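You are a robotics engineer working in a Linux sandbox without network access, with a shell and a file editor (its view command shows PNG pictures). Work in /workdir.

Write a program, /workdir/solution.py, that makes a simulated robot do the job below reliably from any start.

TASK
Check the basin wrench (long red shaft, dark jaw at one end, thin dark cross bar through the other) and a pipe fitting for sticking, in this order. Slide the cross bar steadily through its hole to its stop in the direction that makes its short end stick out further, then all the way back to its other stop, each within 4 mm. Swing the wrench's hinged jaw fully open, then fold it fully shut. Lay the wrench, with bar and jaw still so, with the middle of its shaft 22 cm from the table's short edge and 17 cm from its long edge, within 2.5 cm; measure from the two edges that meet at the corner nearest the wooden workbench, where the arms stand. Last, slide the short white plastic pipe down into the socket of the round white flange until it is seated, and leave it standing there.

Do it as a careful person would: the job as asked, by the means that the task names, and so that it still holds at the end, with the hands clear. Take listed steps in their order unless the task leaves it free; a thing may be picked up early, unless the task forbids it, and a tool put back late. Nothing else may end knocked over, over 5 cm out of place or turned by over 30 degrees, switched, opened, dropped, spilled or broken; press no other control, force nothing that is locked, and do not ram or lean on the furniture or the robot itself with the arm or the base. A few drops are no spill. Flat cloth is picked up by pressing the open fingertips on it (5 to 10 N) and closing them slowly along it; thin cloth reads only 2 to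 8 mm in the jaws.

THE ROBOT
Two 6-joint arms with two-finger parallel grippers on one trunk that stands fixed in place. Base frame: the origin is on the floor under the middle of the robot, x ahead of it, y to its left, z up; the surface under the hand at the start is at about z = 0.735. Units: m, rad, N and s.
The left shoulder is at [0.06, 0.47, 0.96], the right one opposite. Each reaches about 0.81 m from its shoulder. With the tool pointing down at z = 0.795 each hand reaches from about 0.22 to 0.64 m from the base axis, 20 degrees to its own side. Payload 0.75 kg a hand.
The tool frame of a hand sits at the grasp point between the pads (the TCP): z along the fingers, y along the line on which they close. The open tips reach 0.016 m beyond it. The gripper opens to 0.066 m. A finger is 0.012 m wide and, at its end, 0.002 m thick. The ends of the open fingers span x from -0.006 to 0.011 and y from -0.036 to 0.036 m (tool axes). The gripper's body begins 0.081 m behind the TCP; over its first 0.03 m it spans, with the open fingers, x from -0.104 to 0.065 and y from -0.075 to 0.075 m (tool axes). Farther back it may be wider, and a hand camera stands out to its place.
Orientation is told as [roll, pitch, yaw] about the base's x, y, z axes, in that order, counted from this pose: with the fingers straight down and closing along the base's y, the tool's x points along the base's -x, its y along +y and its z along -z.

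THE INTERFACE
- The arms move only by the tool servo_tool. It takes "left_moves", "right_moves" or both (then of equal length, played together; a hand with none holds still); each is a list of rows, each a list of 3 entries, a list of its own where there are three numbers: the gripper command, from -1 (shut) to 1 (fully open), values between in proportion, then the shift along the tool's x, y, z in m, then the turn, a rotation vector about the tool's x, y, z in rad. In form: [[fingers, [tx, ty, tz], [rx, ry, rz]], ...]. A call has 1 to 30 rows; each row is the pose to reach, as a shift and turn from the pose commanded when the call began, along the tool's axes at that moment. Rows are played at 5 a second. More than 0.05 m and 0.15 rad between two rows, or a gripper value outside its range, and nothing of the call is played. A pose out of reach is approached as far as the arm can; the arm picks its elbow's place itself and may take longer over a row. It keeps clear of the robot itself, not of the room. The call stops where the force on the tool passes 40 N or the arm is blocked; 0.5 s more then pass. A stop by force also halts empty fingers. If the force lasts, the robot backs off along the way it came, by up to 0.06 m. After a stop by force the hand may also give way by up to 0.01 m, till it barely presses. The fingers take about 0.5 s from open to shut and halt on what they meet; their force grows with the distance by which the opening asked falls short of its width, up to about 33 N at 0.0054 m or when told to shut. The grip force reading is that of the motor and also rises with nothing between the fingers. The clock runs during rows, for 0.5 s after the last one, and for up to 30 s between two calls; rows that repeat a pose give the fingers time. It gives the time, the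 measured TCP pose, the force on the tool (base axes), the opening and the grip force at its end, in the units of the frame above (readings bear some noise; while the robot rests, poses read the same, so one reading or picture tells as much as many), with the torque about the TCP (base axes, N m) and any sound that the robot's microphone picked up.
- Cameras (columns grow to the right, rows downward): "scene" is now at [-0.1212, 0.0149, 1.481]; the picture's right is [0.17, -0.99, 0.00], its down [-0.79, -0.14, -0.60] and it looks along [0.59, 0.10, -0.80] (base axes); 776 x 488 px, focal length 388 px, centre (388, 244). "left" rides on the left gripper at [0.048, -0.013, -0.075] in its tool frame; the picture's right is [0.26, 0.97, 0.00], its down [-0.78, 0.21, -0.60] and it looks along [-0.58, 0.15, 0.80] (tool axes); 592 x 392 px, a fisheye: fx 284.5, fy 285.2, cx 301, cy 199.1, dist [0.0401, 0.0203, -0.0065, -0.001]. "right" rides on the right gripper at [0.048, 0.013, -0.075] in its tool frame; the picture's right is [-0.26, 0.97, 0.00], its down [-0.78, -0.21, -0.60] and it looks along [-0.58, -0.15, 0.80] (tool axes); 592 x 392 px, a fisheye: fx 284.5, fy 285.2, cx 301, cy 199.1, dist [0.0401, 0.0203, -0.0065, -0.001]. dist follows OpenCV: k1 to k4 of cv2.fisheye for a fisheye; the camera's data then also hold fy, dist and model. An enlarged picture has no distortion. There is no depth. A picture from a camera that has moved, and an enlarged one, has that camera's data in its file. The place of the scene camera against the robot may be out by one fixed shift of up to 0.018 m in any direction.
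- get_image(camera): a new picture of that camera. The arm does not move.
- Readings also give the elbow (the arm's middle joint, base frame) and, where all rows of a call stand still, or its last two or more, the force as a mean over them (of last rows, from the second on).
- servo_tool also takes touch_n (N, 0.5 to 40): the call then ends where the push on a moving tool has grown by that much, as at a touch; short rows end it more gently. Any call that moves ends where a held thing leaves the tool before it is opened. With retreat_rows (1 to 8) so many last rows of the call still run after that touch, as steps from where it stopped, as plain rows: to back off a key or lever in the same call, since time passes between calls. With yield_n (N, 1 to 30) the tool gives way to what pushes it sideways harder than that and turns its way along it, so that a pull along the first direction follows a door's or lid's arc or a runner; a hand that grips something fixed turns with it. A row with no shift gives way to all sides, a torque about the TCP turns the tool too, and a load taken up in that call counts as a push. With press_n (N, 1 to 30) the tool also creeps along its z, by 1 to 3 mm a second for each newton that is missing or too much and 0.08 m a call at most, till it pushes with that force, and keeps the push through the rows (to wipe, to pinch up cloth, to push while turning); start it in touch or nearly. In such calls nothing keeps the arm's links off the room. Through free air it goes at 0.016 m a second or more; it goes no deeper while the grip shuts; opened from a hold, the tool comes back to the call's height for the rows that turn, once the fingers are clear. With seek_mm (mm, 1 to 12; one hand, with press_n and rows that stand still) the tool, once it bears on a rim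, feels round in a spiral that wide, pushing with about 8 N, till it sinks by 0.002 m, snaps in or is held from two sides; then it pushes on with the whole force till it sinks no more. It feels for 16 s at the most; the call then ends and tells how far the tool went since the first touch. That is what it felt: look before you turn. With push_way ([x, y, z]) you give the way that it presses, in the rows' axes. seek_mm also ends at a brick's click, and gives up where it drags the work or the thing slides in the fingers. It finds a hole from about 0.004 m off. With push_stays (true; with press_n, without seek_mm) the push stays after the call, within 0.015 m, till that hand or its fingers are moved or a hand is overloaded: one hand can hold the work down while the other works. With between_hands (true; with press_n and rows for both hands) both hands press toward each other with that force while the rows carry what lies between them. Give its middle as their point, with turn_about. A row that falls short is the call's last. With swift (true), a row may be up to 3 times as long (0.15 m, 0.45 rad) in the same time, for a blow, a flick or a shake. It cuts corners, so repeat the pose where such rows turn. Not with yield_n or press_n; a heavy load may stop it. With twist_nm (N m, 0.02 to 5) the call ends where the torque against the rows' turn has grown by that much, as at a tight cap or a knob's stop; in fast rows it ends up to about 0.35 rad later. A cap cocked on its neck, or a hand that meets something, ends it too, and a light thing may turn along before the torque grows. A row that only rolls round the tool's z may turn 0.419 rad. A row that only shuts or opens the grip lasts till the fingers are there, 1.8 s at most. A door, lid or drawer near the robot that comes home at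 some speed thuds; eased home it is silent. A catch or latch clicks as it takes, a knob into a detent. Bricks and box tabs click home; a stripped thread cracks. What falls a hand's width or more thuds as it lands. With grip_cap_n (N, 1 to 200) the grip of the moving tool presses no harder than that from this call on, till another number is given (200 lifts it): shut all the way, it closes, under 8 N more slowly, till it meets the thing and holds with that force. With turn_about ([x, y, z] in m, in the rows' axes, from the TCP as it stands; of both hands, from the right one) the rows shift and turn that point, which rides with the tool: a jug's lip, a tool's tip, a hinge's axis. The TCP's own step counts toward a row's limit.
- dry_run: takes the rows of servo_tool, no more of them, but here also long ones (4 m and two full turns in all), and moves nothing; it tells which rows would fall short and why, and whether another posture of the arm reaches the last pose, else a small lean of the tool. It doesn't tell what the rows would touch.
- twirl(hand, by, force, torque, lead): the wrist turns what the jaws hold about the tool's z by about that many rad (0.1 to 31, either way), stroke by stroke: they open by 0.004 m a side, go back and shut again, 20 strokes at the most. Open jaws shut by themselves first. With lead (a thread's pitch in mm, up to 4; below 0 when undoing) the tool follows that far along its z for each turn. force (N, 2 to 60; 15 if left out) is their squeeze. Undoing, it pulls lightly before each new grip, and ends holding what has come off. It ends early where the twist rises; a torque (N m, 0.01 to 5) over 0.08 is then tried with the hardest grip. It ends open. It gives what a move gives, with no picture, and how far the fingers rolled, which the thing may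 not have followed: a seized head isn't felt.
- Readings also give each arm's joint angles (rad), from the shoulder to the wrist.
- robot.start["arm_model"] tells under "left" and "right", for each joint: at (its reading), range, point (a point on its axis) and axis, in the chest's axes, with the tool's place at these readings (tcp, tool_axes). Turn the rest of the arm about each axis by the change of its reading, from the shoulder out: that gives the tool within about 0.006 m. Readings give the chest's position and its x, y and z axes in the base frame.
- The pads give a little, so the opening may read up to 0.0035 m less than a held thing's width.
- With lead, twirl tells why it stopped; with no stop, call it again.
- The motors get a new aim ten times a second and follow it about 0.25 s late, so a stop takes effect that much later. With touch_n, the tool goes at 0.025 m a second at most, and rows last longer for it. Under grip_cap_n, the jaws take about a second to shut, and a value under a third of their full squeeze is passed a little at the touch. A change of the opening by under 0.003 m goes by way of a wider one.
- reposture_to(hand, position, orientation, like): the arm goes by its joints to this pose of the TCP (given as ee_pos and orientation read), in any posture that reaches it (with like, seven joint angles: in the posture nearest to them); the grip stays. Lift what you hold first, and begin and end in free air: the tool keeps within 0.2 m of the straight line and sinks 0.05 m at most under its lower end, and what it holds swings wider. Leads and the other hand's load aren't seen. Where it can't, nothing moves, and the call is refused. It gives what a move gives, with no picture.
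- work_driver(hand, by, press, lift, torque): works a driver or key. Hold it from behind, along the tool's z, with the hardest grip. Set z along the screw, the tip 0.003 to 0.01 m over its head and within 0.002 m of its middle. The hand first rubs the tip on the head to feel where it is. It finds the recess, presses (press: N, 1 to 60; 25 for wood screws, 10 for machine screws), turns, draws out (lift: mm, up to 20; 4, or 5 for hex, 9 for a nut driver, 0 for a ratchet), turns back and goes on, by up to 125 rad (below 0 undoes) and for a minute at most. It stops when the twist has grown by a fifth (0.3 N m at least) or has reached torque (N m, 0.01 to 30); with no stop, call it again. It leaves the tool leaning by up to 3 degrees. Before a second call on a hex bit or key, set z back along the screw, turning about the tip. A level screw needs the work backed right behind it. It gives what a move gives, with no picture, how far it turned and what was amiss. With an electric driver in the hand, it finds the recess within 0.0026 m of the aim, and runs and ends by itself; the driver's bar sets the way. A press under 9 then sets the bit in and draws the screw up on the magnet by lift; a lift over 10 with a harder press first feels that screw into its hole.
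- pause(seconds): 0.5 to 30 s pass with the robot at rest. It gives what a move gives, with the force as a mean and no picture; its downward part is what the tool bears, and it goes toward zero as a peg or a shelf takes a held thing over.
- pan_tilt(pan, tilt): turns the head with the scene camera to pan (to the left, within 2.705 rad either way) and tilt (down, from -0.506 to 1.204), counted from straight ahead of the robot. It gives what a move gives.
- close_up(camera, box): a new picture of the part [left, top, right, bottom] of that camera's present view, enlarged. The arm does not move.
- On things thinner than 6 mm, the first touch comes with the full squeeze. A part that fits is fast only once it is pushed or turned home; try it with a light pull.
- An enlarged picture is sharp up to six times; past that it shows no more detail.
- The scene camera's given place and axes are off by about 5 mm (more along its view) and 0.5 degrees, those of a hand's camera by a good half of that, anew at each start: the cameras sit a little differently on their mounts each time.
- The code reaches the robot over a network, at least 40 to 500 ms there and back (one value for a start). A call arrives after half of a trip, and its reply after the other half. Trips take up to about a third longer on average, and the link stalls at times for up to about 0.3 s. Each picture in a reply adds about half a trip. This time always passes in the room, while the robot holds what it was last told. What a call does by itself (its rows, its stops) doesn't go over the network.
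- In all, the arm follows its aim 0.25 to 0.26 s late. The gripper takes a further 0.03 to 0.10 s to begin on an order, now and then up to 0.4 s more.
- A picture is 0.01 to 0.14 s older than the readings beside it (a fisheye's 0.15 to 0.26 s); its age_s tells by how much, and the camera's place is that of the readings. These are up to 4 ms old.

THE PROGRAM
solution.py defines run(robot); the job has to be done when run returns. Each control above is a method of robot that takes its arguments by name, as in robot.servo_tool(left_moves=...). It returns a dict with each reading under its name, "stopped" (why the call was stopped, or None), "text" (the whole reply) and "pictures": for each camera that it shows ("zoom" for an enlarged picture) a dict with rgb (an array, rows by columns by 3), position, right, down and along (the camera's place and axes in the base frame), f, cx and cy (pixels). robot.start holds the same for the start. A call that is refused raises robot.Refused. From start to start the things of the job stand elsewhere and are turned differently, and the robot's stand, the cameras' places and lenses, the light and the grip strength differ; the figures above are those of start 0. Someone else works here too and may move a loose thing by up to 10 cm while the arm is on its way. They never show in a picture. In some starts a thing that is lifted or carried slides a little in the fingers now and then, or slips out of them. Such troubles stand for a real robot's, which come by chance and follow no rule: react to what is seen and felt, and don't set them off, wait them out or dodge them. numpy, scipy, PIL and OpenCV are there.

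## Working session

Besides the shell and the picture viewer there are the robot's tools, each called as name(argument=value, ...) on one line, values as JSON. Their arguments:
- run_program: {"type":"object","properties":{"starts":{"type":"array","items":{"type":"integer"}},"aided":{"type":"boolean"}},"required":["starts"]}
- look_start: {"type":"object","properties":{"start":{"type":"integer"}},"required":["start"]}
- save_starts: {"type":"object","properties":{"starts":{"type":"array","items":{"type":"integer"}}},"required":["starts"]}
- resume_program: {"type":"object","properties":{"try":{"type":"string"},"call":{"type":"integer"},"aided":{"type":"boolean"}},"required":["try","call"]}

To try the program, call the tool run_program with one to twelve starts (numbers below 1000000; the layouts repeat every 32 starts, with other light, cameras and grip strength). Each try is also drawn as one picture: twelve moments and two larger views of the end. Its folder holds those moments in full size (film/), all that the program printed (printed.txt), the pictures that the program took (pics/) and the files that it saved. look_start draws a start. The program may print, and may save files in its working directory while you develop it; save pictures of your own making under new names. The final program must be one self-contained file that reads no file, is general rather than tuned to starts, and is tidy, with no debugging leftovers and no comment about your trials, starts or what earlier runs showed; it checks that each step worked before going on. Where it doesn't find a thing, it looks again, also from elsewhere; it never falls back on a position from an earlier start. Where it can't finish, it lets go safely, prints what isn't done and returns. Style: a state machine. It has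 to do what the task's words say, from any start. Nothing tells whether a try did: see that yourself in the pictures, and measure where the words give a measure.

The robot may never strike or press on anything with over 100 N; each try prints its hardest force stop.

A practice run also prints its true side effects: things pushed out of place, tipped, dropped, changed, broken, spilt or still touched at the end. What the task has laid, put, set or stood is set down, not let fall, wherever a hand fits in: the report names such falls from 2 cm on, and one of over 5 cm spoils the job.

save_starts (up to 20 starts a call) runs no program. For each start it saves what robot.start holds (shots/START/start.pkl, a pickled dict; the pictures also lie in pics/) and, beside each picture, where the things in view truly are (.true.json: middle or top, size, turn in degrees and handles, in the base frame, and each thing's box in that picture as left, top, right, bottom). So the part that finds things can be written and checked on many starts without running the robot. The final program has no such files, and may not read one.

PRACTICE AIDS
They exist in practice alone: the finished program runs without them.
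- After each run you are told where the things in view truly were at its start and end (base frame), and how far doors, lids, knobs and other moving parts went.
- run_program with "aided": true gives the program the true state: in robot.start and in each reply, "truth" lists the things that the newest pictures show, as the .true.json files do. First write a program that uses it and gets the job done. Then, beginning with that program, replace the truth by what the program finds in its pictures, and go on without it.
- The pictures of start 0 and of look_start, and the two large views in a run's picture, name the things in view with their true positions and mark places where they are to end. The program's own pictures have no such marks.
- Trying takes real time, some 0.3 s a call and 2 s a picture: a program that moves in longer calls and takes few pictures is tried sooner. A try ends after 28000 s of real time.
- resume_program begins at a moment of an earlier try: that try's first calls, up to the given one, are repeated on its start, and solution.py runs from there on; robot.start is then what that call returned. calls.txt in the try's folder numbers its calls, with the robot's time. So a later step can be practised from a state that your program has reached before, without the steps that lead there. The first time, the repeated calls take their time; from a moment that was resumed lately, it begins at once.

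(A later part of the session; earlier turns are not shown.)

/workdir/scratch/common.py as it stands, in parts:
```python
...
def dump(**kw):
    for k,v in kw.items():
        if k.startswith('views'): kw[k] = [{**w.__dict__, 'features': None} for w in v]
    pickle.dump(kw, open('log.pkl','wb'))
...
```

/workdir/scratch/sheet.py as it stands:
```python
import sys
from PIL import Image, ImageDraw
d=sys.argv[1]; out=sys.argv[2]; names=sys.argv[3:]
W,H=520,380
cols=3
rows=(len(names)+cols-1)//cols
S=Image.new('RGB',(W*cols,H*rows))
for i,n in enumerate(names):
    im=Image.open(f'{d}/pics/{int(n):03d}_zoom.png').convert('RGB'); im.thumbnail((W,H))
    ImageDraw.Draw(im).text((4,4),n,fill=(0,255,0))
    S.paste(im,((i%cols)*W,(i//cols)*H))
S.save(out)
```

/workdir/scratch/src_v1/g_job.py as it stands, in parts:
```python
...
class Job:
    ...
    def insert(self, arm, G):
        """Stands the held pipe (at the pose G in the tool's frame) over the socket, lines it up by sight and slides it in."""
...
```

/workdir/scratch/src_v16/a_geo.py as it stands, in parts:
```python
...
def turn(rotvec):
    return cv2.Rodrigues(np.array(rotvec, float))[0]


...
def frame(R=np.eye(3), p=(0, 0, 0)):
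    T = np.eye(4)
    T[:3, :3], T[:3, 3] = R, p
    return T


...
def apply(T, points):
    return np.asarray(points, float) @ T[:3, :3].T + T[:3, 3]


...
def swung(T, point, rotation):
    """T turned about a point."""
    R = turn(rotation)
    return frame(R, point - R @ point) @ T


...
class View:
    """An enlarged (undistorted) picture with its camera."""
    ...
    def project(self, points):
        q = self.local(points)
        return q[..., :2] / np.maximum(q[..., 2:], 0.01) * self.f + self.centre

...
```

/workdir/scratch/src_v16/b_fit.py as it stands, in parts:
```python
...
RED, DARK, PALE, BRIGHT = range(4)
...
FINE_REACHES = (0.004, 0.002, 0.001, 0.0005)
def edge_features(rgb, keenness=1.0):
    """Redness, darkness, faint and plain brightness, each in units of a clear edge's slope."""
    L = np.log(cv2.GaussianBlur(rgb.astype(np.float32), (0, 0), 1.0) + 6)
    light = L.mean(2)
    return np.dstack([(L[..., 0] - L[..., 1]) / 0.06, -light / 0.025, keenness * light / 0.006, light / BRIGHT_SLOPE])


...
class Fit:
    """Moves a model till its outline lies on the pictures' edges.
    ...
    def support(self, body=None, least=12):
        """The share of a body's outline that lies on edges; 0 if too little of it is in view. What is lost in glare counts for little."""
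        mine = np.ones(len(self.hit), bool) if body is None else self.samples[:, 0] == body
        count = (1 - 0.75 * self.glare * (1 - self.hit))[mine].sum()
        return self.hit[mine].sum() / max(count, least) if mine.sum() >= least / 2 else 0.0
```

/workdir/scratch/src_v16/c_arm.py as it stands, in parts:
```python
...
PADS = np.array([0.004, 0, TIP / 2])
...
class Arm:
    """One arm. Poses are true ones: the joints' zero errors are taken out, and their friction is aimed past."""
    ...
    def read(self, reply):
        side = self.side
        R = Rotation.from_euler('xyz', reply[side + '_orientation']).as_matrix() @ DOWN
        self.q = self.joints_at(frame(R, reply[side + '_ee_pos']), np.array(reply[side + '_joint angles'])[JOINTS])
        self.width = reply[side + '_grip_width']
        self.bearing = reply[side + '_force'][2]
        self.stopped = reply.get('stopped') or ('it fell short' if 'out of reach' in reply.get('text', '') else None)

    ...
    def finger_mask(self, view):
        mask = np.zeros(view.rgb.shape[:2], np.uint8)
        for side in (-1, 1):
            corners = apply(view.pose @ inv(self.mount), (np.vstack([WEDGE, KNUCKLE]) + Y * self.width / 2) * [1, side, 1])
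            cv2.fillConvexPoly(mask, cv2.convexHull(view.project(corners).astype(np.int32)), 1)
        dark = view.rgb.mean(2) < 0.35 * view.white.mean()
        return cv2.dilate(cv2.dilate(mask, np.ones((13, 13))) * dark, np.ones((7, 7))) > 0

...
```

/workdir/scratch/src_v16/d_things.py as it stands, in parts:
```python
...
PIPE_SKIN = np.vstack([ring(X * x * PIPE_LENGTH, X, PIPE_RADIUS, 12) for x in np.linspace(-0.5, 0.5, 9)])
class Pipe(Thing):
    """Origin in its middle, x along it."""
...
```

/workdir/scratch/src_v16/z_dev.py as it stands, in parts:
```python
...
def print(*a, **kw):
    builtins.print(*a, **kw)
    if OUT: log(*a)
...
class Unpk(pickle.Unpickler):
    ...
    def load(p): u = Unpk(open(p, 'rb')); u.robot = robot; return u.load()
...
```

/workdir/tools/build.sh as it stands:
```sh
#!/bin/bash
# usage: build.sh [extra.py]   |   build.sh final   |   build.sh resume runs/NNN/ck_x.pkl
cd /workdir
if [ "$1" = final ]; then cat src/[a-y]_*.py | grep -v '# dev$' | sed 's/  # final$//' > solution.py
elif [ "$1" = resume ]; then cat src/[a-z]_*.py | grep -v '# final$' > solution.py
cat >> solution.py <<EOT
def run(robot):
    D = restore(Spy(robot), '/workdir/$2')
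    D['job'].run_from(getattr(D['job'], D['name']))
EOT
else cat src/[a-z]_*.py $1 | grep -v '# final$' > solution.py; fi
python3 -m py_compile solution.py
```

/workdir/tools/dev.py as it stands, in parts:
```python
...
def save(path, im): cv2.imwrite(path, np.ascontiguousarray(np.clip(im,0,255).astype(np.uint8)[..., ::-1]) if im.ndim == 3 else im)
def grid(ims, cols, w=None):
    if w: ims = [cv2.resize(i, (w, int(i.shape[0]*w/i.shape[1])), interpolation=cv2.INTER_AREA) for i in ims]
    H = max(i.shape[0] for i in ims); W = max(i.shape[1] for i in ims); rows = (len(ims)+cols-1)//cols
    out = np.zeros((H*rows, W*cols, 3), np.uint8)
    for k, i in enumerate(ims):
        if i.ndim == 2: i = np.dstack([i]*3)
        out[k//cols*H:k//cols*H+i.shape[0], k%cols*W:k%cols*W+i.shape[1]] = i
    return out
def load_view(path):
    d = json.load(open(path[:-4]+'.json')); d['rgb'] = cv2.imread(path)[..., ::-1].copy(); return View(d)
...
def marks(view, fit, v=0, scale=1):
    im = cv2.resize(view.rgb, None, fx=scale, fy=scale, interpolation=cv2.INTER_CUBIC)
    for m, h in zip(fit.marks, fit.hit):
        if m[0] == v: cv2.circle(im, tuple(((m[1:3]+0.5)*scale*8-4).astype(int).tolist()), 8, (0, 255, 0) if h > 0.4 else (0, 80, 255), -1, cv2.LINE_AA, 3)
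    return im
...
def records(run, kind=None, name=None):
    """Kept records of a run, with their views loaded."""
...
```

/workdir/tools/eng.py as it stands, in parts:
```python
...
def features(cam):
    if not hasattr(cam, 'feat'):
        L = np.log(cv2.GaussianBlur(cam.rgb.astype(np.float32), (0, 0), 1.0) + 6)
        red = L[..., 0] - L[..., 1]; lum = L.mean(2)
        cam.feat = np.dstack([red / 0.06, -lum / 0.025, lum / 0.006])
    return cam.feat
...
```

View /workdir/scratch/s556c.png

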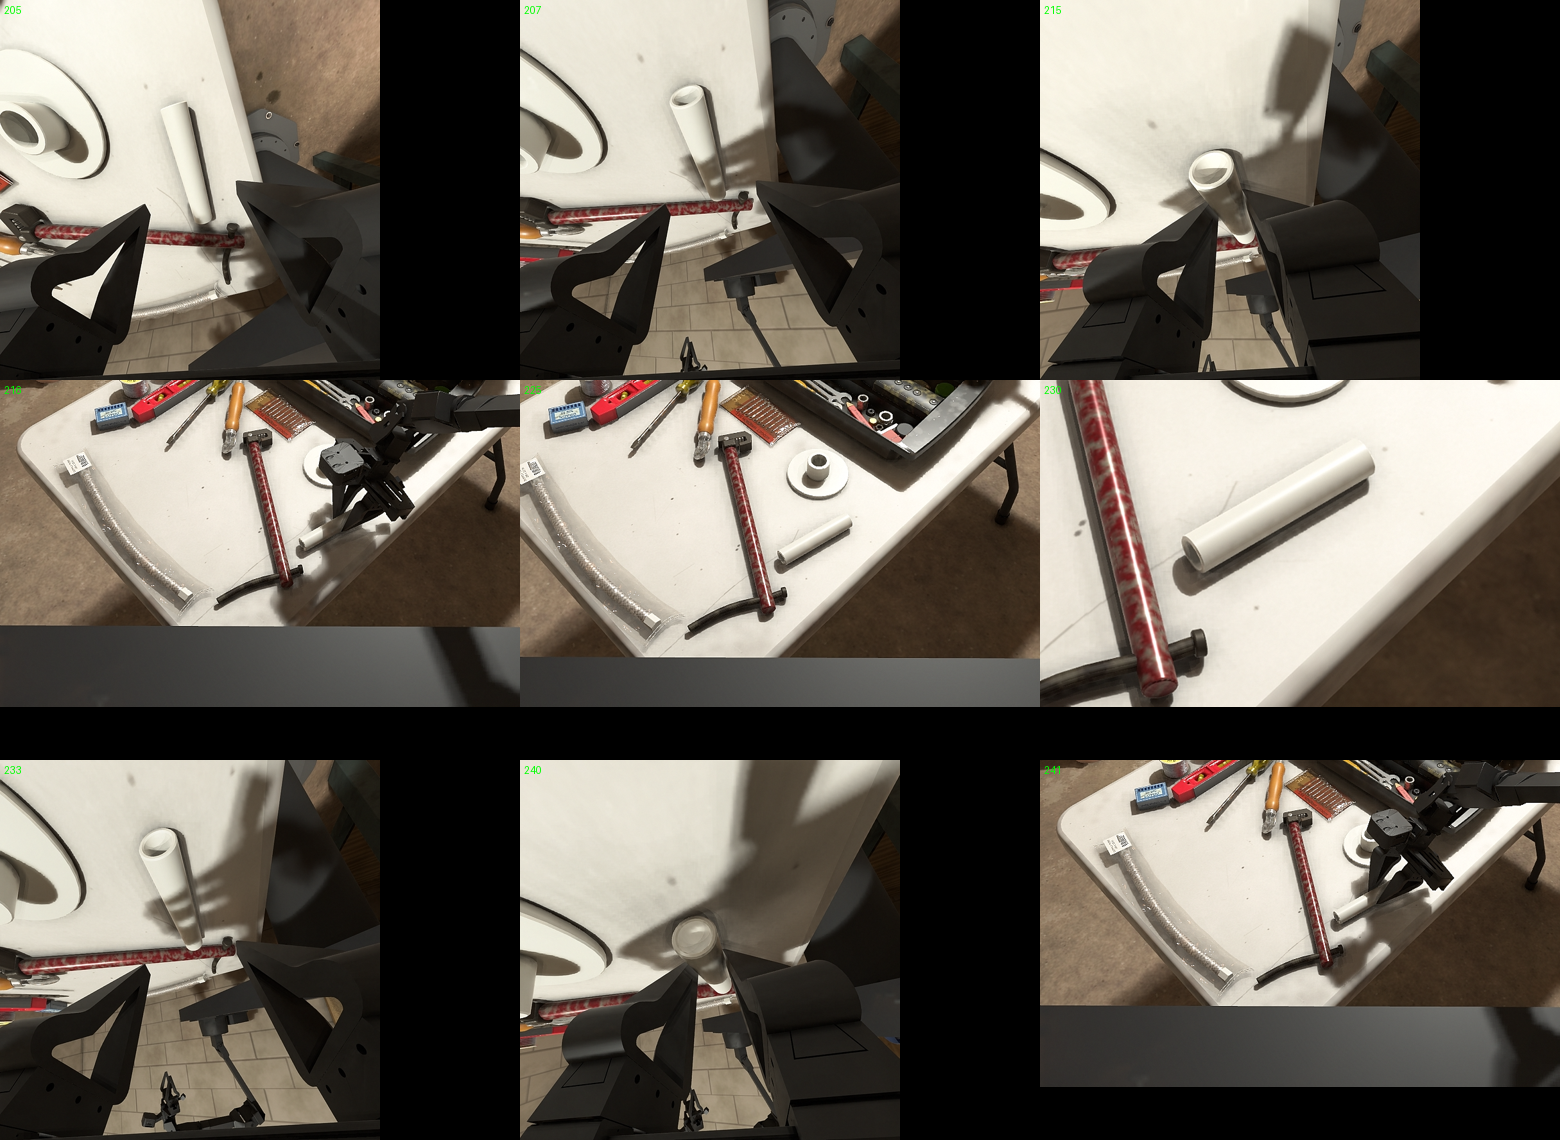

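```bash
cd /workdir; tools/build.sh; cat tools/brief.sh
```

```text
#!/bin/bash
for d in "$@"; do for r in /workdir/runs/$d*; do echo -n "$(basename $r): "; grep -E "^(==|Trouble|plan|room|berth|Not|The job|Traceback|.*Error)" $r/out.txt | awk '/^==/{sub("slide_bar_","",$2); printf "%s ",$2;next} /^plan/{for(i=2;i<=NF;i++) if($i=="left"||$i=="right"){printf "(%s %s%s) ",substr($2,1,1),$(i-1),substr($i,1,1)};next} /^(berth|room)/{printf "[%s %s] ",$1,$2;next} {printf "<%s> ",substr($0,1,110)}' | sed 's/set_up calibrate survey//'; echo; done; done
```

run_program(starts=[556,545], aided=true)

```text
start 556: the program ran to its end; ended at 470 s after 258 calls; force stops 0; side effects: none; picture: runs/095_start556/film.png
truly, at the start (base frame, m): wrench cross bar middle [0.241, 0.063, 0.744], slid to 0.008 (shut 0.0, open 0.03); wrench jaw middle [0.46, 0.229, 0.746], turned to 0.2 degrees (shut 0.0, open 60.0); basin wrench middle [0.352, 0.134, 0.745], turned 46.0 degrees; white pipe stub middle [0.351, -0.069, 0.746], turned 53.0 degrees; socket flange middle [0.501, -0.068, 0.751], turned -131.0 degrees; bagged supply tube middle [0.379, 0.251, 0.745], turned 43.0 degrees; brad box middle [0.604, 0.317, 0.746], turned 108.0 degrees; large roller wheel middle [0.537, 0.104, 0.747], turned to 0.7 degrees (shut 0.0, open 360.0); solder spool middle [0.681, 0.29, 0.756], turned 5.0 degrees; spline roller middle [0.625, 0.099, 0.747], turned -3.0 degrees; torpedo level middle [0.683, 0.198, 0.747], turned 136.0 degrees; large screwdriver middle [0.639, 0.158, 0.748], turned 153.0 degrees; rubber eraser block middle [0.552, -0.177, 0.747], turned 35.0 degrees; midget wrench pouch middle [0.622, 0.021, 0.738], turned 44.0 degrees
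truly, at the end (base frame, m): wrench cross bar middle [0.275, 0.055, 0.744], slid to 0.0004 (shut 0.0, open 0.03); wrench jaw middle [0.552, 0.042, 0.746], turned to 0.0 degrees (shut 0.0, open 60.0); basin wrench middle [0.407, 0.035, 0.745], turned 8.0 degrees; folding table top [0.778, -0.141, 0.735], turned -45.0 degrees; white pipe stub middle [0.511, -0.062, 0.796], turned -164.0 degrees; socket flange middle [0.511, -0.062, 0.751], turned -129.0 degrees; bagged supply tube middle [0.379, 0.251, 0.745], turned 43.0 degrees
truly, parts that move: wrench cross bar slides from 0 (shut) to 30 (open) mm: 8 at the start, -0 to 30 on the way, 0.4 at the end; wrench jaw turns from 0 (shut) to 60 (open) degrees: 0.2 at the start, -0 to 60 on the way, 0 at the end; large roller wheel turns from 0 (shut) to 360 (open) degrees: 0.7 at the start, 0.7 to 0.7 on the way, 0.7 at the end; small roller wheel turns from 0 (shut) to 360 (open) degrees: 0.4 at the start, 0.4 to 0.4 on the way, 0.4 at the end; left tool box latch turns from 0 (shut) to 100 (open) degrees: 84 at the start, 84 to 84 on the way, 84 at the end
Trouble: the left arm was stopped: stopped in row 6 (left hand): the held thing left the tool; the commanded pose is now the measured one
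Trouble: the right arm was stopped: stopped in row 1 (right hand): the held thing left the tool; the commanded pose is now the measured one
The job is done.

start 545: the program ran to its end; ended at 377 s after 231 calls; force stops 0; side effects: none; picture: runs/095_start545/film.png
truly, at the start (base frame, m): wrench cross bar middle [0.243, 0.091, 0.744], slid to 0.008 (shut 0.0, open 0.03); wrench jaw middle [0.462, 0.258, 0.746], turned to 0.2 degrees (shut 0.0, open 60.0); basin wrench middle [0.353, 0.162, 0.745], turned 46.0 degrees; white pipe stub middle [0.358, -0.076, 0.746], turned 89.0 degrees; socket flange middle [0.419, 0.059, 0.751], turned 163.0 degrees; bagged supply tube middle [0.344, 0.286, 0.745], turned 43.0 degrees; rubber eraser block middle [0.517, -0.142, 0.747], turned 35.0 degrees; large roller wheel middle [0.501, 0.14, 0.747], turned to 0.7 degrees (shut 0.0, open 360.0); square key middle [0.544, -0.14, 0.742], turned -56.0 degrees; dark nut middle [0.552, -0.13, 0.741], turned 45.0 degrees; carpenter pencil middle [0.569, -0.104, 0.741], turned 27.0 degrees; rubber stopper middle [0.539, -0.167, 0.746], turned 45.0 degrees; brass slug middle [0.565, -0.121, 0.741], turned 45.0 degrees; steel coupler middle [0.569, -0.141, 0.744], turned 45.0 degrees; midget wrench pouch middle [0.587, 0.056, 0.738], turned 44.0 degrees; rubber washer middle [0.587, -0.12, 0.74], turned 45.0 degrees
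truly, at the end (base frame, m): wrench cross bar middle [0.273, -0.008, 0.744], slid to 0.0 (shut 0.0, open 0.03); wrench jaw middle [0.475, 0.181, 0.746], turned to -0.0 degrees (shut 0.0, open 60.0); basin wrench middle [0.38, 0.073, 0.745], turned 54.0 degrees; folding table top [0.742, -0.106, 0.735], turned -45.0 degrees; white pipe stub middle [0.45, 0.053, 0.796], turned 60.0 degrees; socket flange middle [0.45, 0.053, 0.751], turned 164.0 degrees; bagged supply tube middle [0.344, 0.286, 0.745], turned 43.0 degrees; brad box middle [0.569, 0.353, 0.746], turned 108.0 degrees
truly, parts that move: wrench cross bar slides from 0 (shut) to 30 (open) mm: 8 at the start, -0 to 28.1 on the way, 0 at the end; wrench jaw turns from 0 (shut) to 60 (open) degrees: 0.2 at the start, -0 to 60 on the way, -0 at the end; large roller wheel turns from 0 (shut) to 360 (open) degrees: 0.7 at the start, 0.7 to 0.7 on the way, 0.7 at the end; left tool box latch turns from 0 (shut) to 100 (open) degrees: 84 at the start, 84 to 84 on the way, 84 at the end; small roller wheel turns from 0 (shut) to 360 (open) degrees: 0.4 at the start, 0.4 to 0.4 on the way, 0.4 at the end
The job is done.
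```

```bash
cd /workdir; grep -n -A22 "== slide_bar_out" runs/095_start545/out.txt | cut -c1-200; grep -h "   pipe \[" runs/0[789]*/out.txt | awk '{print $NF}' | sort -n | uniq -c | tr '\n' ';'; echo; grep "   pipe \[" runs/0[6789]*/out.txt | sed 's/[][]/ /g' | awk '($6>60||$6<-60||$3>4||$3<-4||$NF<0.8)'
```

```text
32:== slide_bar_out W 353,162,745 y46 t0 | 0.008 | 0.2 | P 358,-76,746 y89 t0 | F 419,59,751 y163 t0
33-plan basin wrench 1 0.37 left [61. 43. 85.  0. 52. 22.]
34-   track basin wrench [(0.36, 0.57, [-0.0, 0.0, 0.0, 4.0])]
35-   parts [0.38, 0.75, 0.95] [ 0.1  0.1  0.   1.2  0.3 21.6] slide 8.7 jaw -1.4 -2.2 0.99
36-   down [-1.2 -1.2 -0.4  1.7 -2.8 -5.9]
37-   down [ 1.   0.2 -0.4 -0.1 -3.1  1.2]
38-   down [-0.7  0.4 -0.8  1.1  0.5 -1.9]
39-   held 0.0091 [-0.9  0.7 -1.5  2.8  2.8 -4. ] W 353,163,745 y46 t0 | 0.0079 | 1.0 | P 358,-76,746 y89 t0 | F 419,59,751 y163 t0
40-   track flange [(0.02, 0.51, [2.0, 5.0, 0.0, 0.0])]
41-   track flange [(0.02, 0.52, [-2.0, 6.0, 0.0, 0.0])]
42-   find flange [(0.0, 0.39, [0.454, -0.003]), (0.0, 0.32, [0.518, 0.0]), (0.0, 0.27, [0.331, -0.028]), (0.0, 0.21, [0.492, -0.012]), (0.0, 0.38, [0.392, 0.039])]
43-   track white pipe [(0.46, 0.96, [0.0, 0.0, 0.0, 2.0])]
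44-   press 7.6
45-   stroke [-1.8 -0.7  0.1 -2.1  1.1  1.7] 0.0092 W 356,155,745 y49 t0 | 0.0274 | 1.0 | P 358,-76,746 y89 t0 | F 419,59,751 y163 t0
46-   track basin wrench [(0.33, 0.57, [3.0, -8.0, 0.0, 48.0])]
47-   parts [0.39, 0.74, 0.0] [  0.1   0.1   0.    1.5   0.3 100. ] slide 28.4 jaw 0.2 0.2 0.0
48-== slide_bar_back W 356,155,745 y49 t0 | 0.0277 | 1.0 | P 358,-76,746 y89 t0 | F 419,59,751 y163 t0
49-plan basin wrench 1 0.37 left [60. 49. 73.  0. 58. 24.]
50-   track basin wrench [(0.32, 0.53, [-0.0, 1.0, 0.0, 1.0])]
51-   parts [0.4, 0.69, 0.0] [  0.1   0.1   0.    1.4   0.3 100. ] slide 28.3 jaw 0.2 0.2 0.0
52-   down [ 0.4  0.1 -0.2  1.5  0.2  3.4]
53-   down [ 0.   0.3 -0.2  0.2  0.7  2.6]
54-   down [ 0.   0.4 -0.4  1.6  1.9  3.4]
      1 0.74;      1 0.77;      4 0.85;      2 0.88;      2 0.89;      4 0.9;      6 0.91;      3 0.92;      3 0.93;      8 0.94;      4 0.95;     18 0.96;     12 0.97;     20 0.98;      6 0.99;
runs/063_start357/out.txt:   pipe    -4.8    0.5    2.4 -108.    27.5  0.98
runs/063_start389/out.txt:   pipe    1.8  -0.    2.2 -24.   -5.8  0.68
runs/063_start389/out.txt:   pipe    0.1   0.5  -4.2 -61.1  18.   0.98
runs/064_start357/out.txt:   pipe    -6.8    0.1    1.5 -141.7   21.5  0.96
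runs/066_start310/out.txt:   pipe  -2.2 -0.1  1.4 72.7 -0.4  0.94
runs/068_start436/out.txt:   pipe  -7.6  0.4  0.4  0.   7.8  0.55
runs/070_start436/out.txt:   pipe   -3.5   1.1  -0.6 656.  -11.5  0.88
runs/072_start440/out.txt:   pipe  -0.  -0.1  1.2 -5.3 -6.   0.74
runs/076_start124/out.txt:   pipe   -0.2  -0.7  -0.2   0.  -37.3  0.77
runs/076_start227/out.txt:   pipe    1.2  -0.1   1.1 472.9   0.2  0.91
runs/076_start80/out.txt:   pipe    3.1   0.4   1.2 290.2   4.6  0.9
runs/087_start502/out.txt:   pipe   1.4  0.   2.7 60.6 -1.2  0.94
runs/088_start513/out.txt:   pipe   -0.8   0.2  -3.2 161.6  -5.9  0.94
runs/088_start520/out.txt:   pipe   1.6  0.1  1.8 88.7  1.6  0.9
```

```bash
cd /workdir; cat > scratch/held1.py <<'E'
import sys; sys.path.insert(0,'tools')
exec(open('tools/dev.py').read())
import time
R = []
for d in sorted(glob.glob('runs/0[7-9]*')):
    if os.path.exists(d+'/log.pkl') and os.path.exists(d+'/pics'):
        try: R += [r for r in records(os.path.basename(d), 'held') if r['views']]
        except Exception as e: builtins.print(d, e)
ref = [r for r in R if r['run']=='095_start556'][0]
for n in (247, 256):
    v = load_view(f'runs/094_start556/pics/{n}_zoom.png')
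    arm = Arm.__new__(Arm); arm.mount = ref['mount']; arm.width = 0.0195; v.pose = ref['views'][0].pose
    v.blind = arm.finger_mask(v)
    R.append({**ref, 'views': [v], 'run': f'bad{n}'})
for r in R: r['views'][0].features = None
pickle.dump([{**r, 'views': [r['views'][0].__dict__]} for r in R], open('scratch/held.pkl','wb'))
print(len(R), ref['G'].round(3))
E
python3 scratch/held1.py
cat > scratch/held2.py <<'E'
import sys; sys.path.insert(0,'tools')
exec(open('tools/dev.py').read())
import time
R = pickle.load(open('scratch/held.pkl','rb'))
ims=[]
for r in R:
    if not (r['run'].startswith('bad') or r['run'] in sys.argv): continue
    view = View.__new__(View); view.__dict__.update(r['views'][0])
    view.pose, view.features = r['mount'], edge_features(view.rgb, 0.5)
    G = r['G']
    def poses(x): return [swung(G, PADS, Y * x[3]) @ frame(turn(Z * x[4]), x[:3])]
    def fit(along, tilt, play): return Fit([view], Pipe.bodies, poses, [along, 0, 0, tilt, 0], [0.003, 0.0006, 0.002, play, 0.01], FINE_REACHES[1:])
    t=time.time()
    firm = [fit(along, 0, 0) for along in np.arange(-7, 8) * 0.002]
    tipped = [fit(along, tilt, 0.03) for along in np.arange(-4, 5) * 0.003 for tilt in np.linspace(-0.65, 0.65, 14)]
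    t=time.time()-t
    far = [fit(along, tilt, 0.03) for along in np.arange(-4, 5) * 0.003 for tilt in np.arange(0.75, 1.6, 0.1)]
    key=lambda f: f.support() - 0.4 * min(abs(f.x[3]), 0.3) - 3 * abs(f.x[0])
    for L in (firm, tipped, far):
        b = max(L, key=key); print(r['run'], (b.x*1000).round(1), round(b.support(),2), len(b.hit), round(t,1)); ims.append(marks(view, b))
save('scratch/held2.png', grid(ims, 3, 500))
E
python3 scratch/held2.py 072_start440
```

```text
96 [[-0.765  0.    -0.644 -0.01 ]
 [-0.     1.     0.    -0.   ]
 [ 0.644  0.    -0.765  0.02 ]
 [ 0.     0.     0.     1.   ]]
072_start440 [-0.1 -0.2  1.1  0.  -7.8] 0.73 178 1.0
072_start440 [-0.  -0.1  1.2 -5.3 -6. ] 0.74 178 1.0
072_start440 [  -6.2   -0.4    0.  1164.6  -11.7] 0.58 156 1.0
bad247 [-12.    1.1   0.3   0.   -5.6] 0.62 159 1.0
bad247 [ -10.8    0.6    1.2 -130.5  -18.1] 0.68 162 1.0
bad247 [ -1.    0.3  -4.  895.9  -9.2] 0.76 147 1.0
bad256 [-15.6   0.4   0.4   0.  -20.1] 0.64 163 1.0
bad256 [ -4.4   0.3   0.6  56.2 -19.4] 0.57 154 1.0
bad256 [  6.6  -0.4  -0.5 963.2   7.6] 0.67 159 1.0
```

View /workdir/scratch/held2.png

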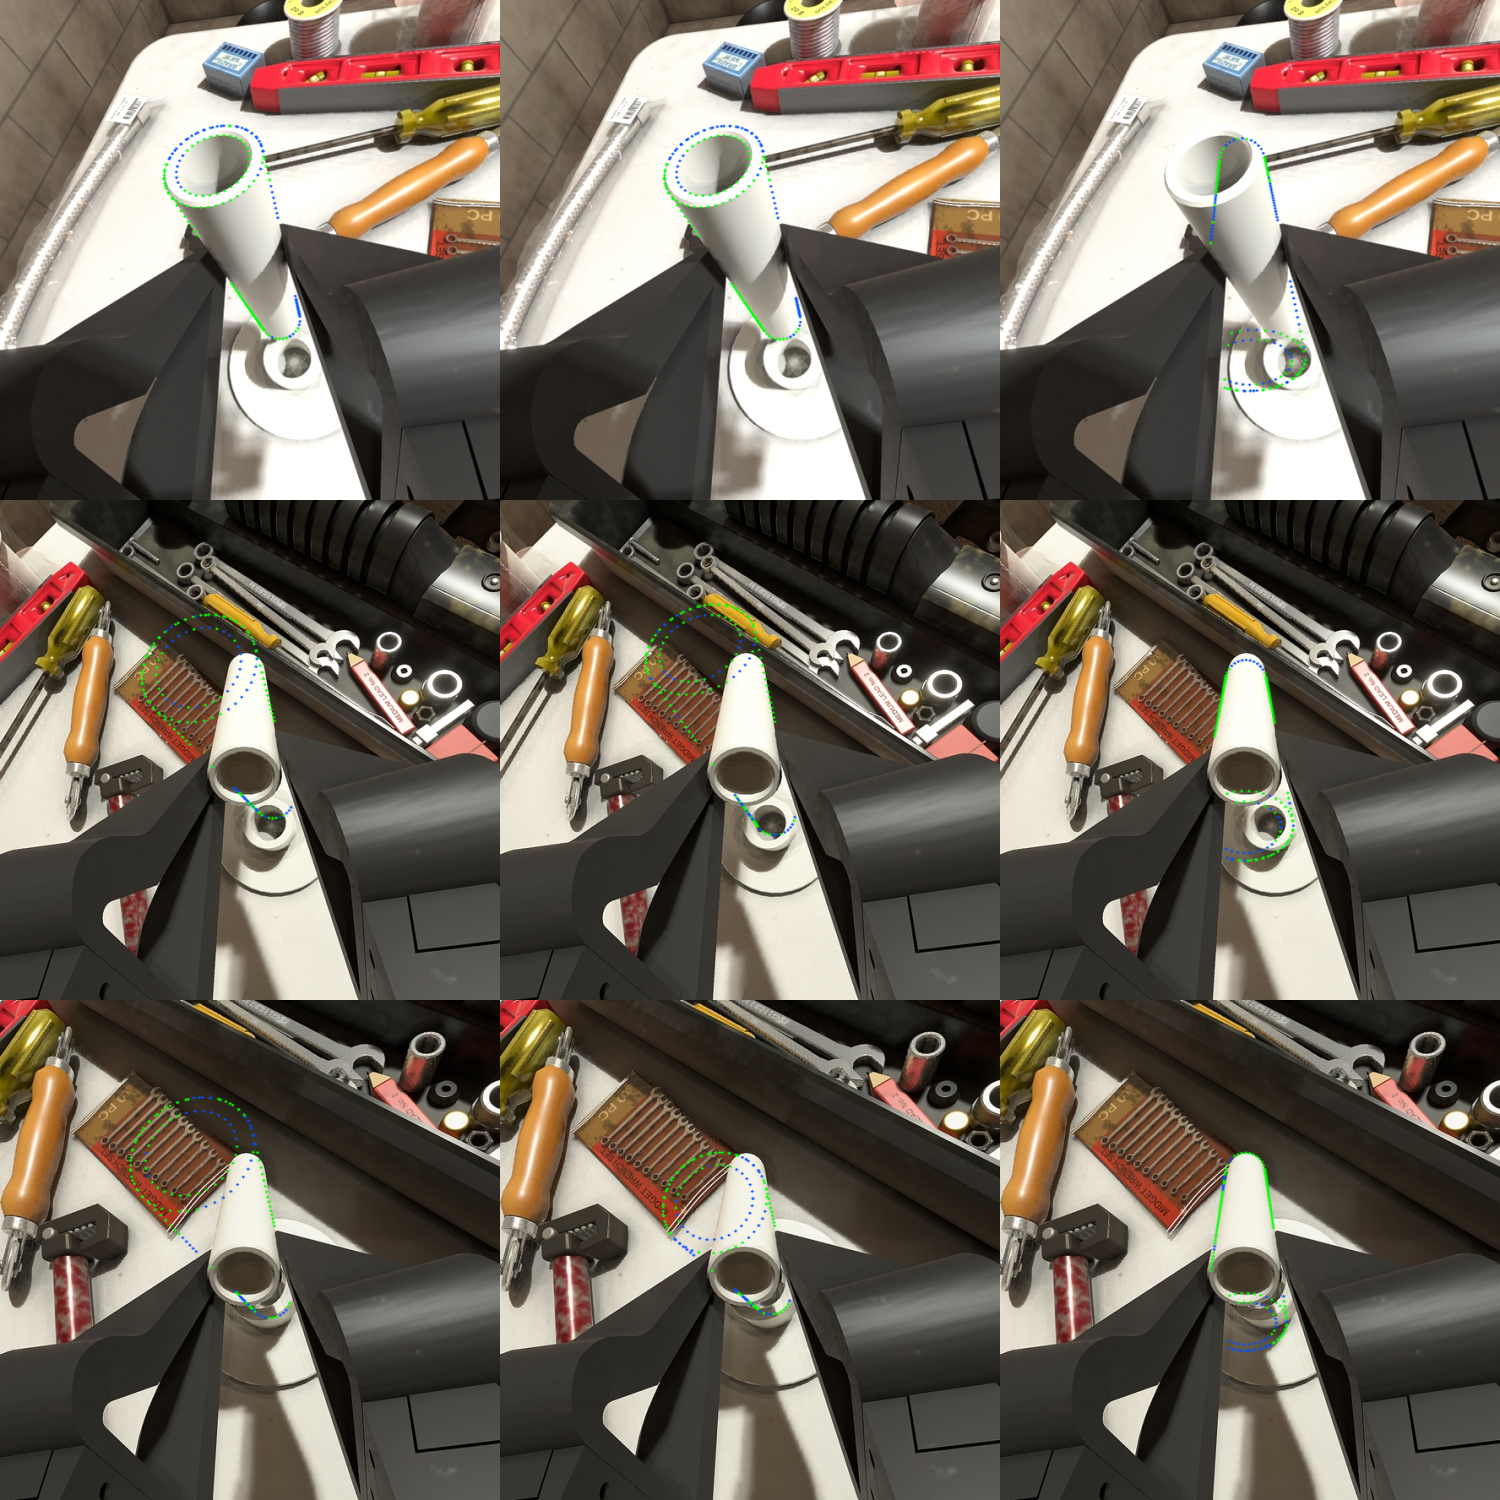

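```bash
cd /workdir; cat > scratch/held3.py <<'E'
import sys; sys.path.insert(0,'tools')
exec(open('tools/dev.py').read())
import time
from multiprocessing import Pool
R = pickle.load(open('scratch/held.pkl','rb'))
def plainness(view, T, plain):
    mask = np.zeros(view.rgb.shape[:2], np.uint8)
    cv2.fillConvexPoly(mask, cv2.convexHull(view.project(apply(T, PIPE_SKIN)).astype(np.int32)), 1)
    m = (mask > 0) & ~view.blind
    return [p[m].mean() for p in plain]
def one(r):
    view = View.__new__(View); view.__dict__.update(r['views'][0])
    view.pose, view.features = r['mount'], edge_features(view.rgb, 0.5)
    G = r['G']
    def poses(x): return [swung(G, PADS, Y * x[3]) @ frame(turn(Z * x[4]), x[:3])]
    def fit(along, tilt, play, z=0): return Fit([view], Pipe.bodies, poses, [along, 0, z, tilt, 0], [0.003, 0.0006, 0.002, play, 0.01], FINE_REACHES[1:])
    firm = [fit(along, 0, 0) for along in np.arange(-7, 8) * 0.002]
    tipped = [fit(along, tilt, 0.03) for along in np.arange(-4, 5) * 0.003 for tilt in np.linspace(-0.65, 0.65, 14)]
    far = [fit(along, tilt, 0.03, z) for along in np.arange(-3, 4) * 0.004 for tilt in np.arange(0.75, 1.6, 0.1) for z in (0, -0.004, -0.008)]
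    L = np.log(cv2.blur(view.rgb,(3,3)) + 6.0) - np.log(view.white + 6.0)
    paint = Pipe().paint(cv2.blur(view.rgb,(3,3)), view.white)
    slope = np.hypot(*np.gradient(view.features[..., DARK]))
    key=lambda f: f.support() - 0.4 * min(abs(f.x[3]), 0.3) - 3 * abs(f.x[0])
    out=[]
    for Ls in (firm+tipped, far):
        b = max(Ls, key=key); out.append('%-45s %.2f %s' % ((b.x*1000).round(1), b.support(), np.round(plainness(view, poses(b.x)[0], [paint, slope<0.5]),2)))
    return r['run'], out
with Pool(2) as p:
    for run, out in p.imap(one, R): print('%-14s'%run, ' | '.join(out))
E
python3 scratch/held3.py > scratch/held3.txt; awk '{print}' scratch/held3.txt | sed 's/  */ /g' | (head -12; echo; tail -6); python3 - <<'E'
import re,numpy as np
rows=[]
for l in open('/workdir/scratch/held3.txt'):
    v=[float(x) for x in re.findall(r'-?\d+\.\d*', l.split(None,1)[1])]
    rows.append(v)
A=np.array(rows)[:-2]
for j,n in ((5,'sup'),(6,'paint'),(7,'smooth'),(13,'farsup'),(14,'farpaint'),(15,'farsmooth')): print(n, np.percentile(A[:,j],[0,5,50,95,100]).round(2))
E
```

```text
070_start436 [ -3.5 1.1 -0.6 656. -11.5] 0.88 [0.86 0.49] | [ -1.2 0.6 -0.3 730.5 0.4] 0.80 [0.86 0.47]
070_start436 [ 0.9 0.5 1. 0. 10.1] 0.97 [0.93 0.44] | [ -8.9 -1. -7.7 739. -15.5] 0.65 [0.84 0.39]
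071_start436 [ 0. -0.1 0.1 0. -14.5] 0.98 [0.93 0.45] | [ 4.6 -0.3 -8.3 822.5 -23.9] 0.67 [0.86 0.41]
072_start440 [-0. -0.1 1.2 -5.3 -6. ] 0.74 [1. 0.57] | [ -6.3 -0.5 0.1 1167.6 -9.1] 0.58 [0.99 0.51]
072_start441 [ -2.1 -0.5 1.5 5. -12.7] 0.98 [0.98 0.56] | [ -7.7 0.7 -9. 762.9 13.5] 0.53 [0.83 0.55]
072_start442 [ 1.1 -0.3 -0.1 0. 0.8] 0.97 [0.93 0.45] | [ 13.3 -0.7 -8.3 745.1 -18.7] 0.70 [0.83 0.41]
072_start443 [ 0.6 0.5 0.6 8.5 -4.7] 0.96 [0.97 0.43] | [ 0.1 0.3 -6.9 1547.4 -7.6] 0.58 [0.66 0.34]
072_start444 [-1.1 0. 0.3 21.1 -1.6] 0.91 [0.99 0.44] | [ -9.3 0.4 -7.5 844.5 -0.8] 0.51 [0.94 0.47]
072_start445 [-0.2 -0.2 0.9 8.9 -1.2] 0.96 [0.96 0.45] | [ -6.6 -1. -2.9 1541. -24. ] 0.65 [0.86 0.41]
072_start446 [ -0.4 -0.3 1.1 9.6 -14.6] 0.94 [0.99 0.42] | [ -6.5 -0.6 1. 1564.3 -17.4] 0.58 [0.86 0.39]
072_start447 [-2.2 -0.1 1. 12.2 4.8] 0.98 [0.96 0.57] | [ -4.4 0.4 -6.9 730.6 17.2] 0.56 [0.94 0.56]
072_start448 [ 1. 0.2 1.3 0. -3.6] 0.96 [0.99 0.48] | [ -0.2 0.4 -4.1 720.1 14.1] 0.68 [0.97 0.57]

092_start539 [ 1.1 -0.2 -0.2 10.7 -14.1] 0.98 [0.97 0.48] | [ 0.1 -0.5 -8.4 1533.2 -7.1] 0.66 [0.7 0.38]
092_start540 [-0.4 -0.4 1.9 0. -7.5] 0.97 [0.98 0.5 ] | [ 0.1 -0.4 -3.5 846.7 -12.2] 0.57 [0.97 0.54]
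095_start545 [-0.7 -0.1 0.8 18.2 -5.2] 0.97 [0.97 0.45] | [ 9. -1.2 -7.9 758.6 -10.9] 0.57 [0.92 0.5 ]
095_start556 [ 1.1 0.3 1.6 8.9 10.1] 0.97 [0.96 0.46] | [ -4.1 0.2 -2.5 1583.9 -10.1] 0.58 [0.69 0.32]
bad247 [ -10.8 0.6 1.2 -130.5 -18.1] 0.68 [0.47 0.33] | [ 16. 0.2 -6.6 860.7 -3.5] 0.80 [0.83 0.6 ]
bad256 [-15.6 0.4 0.4 0. -20.1] 0.64 [0.53 0.38] | [ 16. -0.2 -3.5 897.4 1.2] 0.80 [0.87 0.58]
sup [0.74 0.85 0.96 0.99 0.99]
paint [0.86 0.93 0.97 0.99 1.  ]
smooth [0.37 0.41 0.46 0.56 0.6 ]
farsup [0.44 0.5  0.61 0.7  0.8 ]
farpaint [0.66 0.73 0.91 0.99 0.99]
farsmooth [0.32 0.34 0.47 0.62 0.76]
```

```bash
cd /workdir; python3 scratch/sheet.py runs/094_start556 scratch/s556d.png 286 289 291 293 295 304 311 313 333
```

```text
(no output)
```

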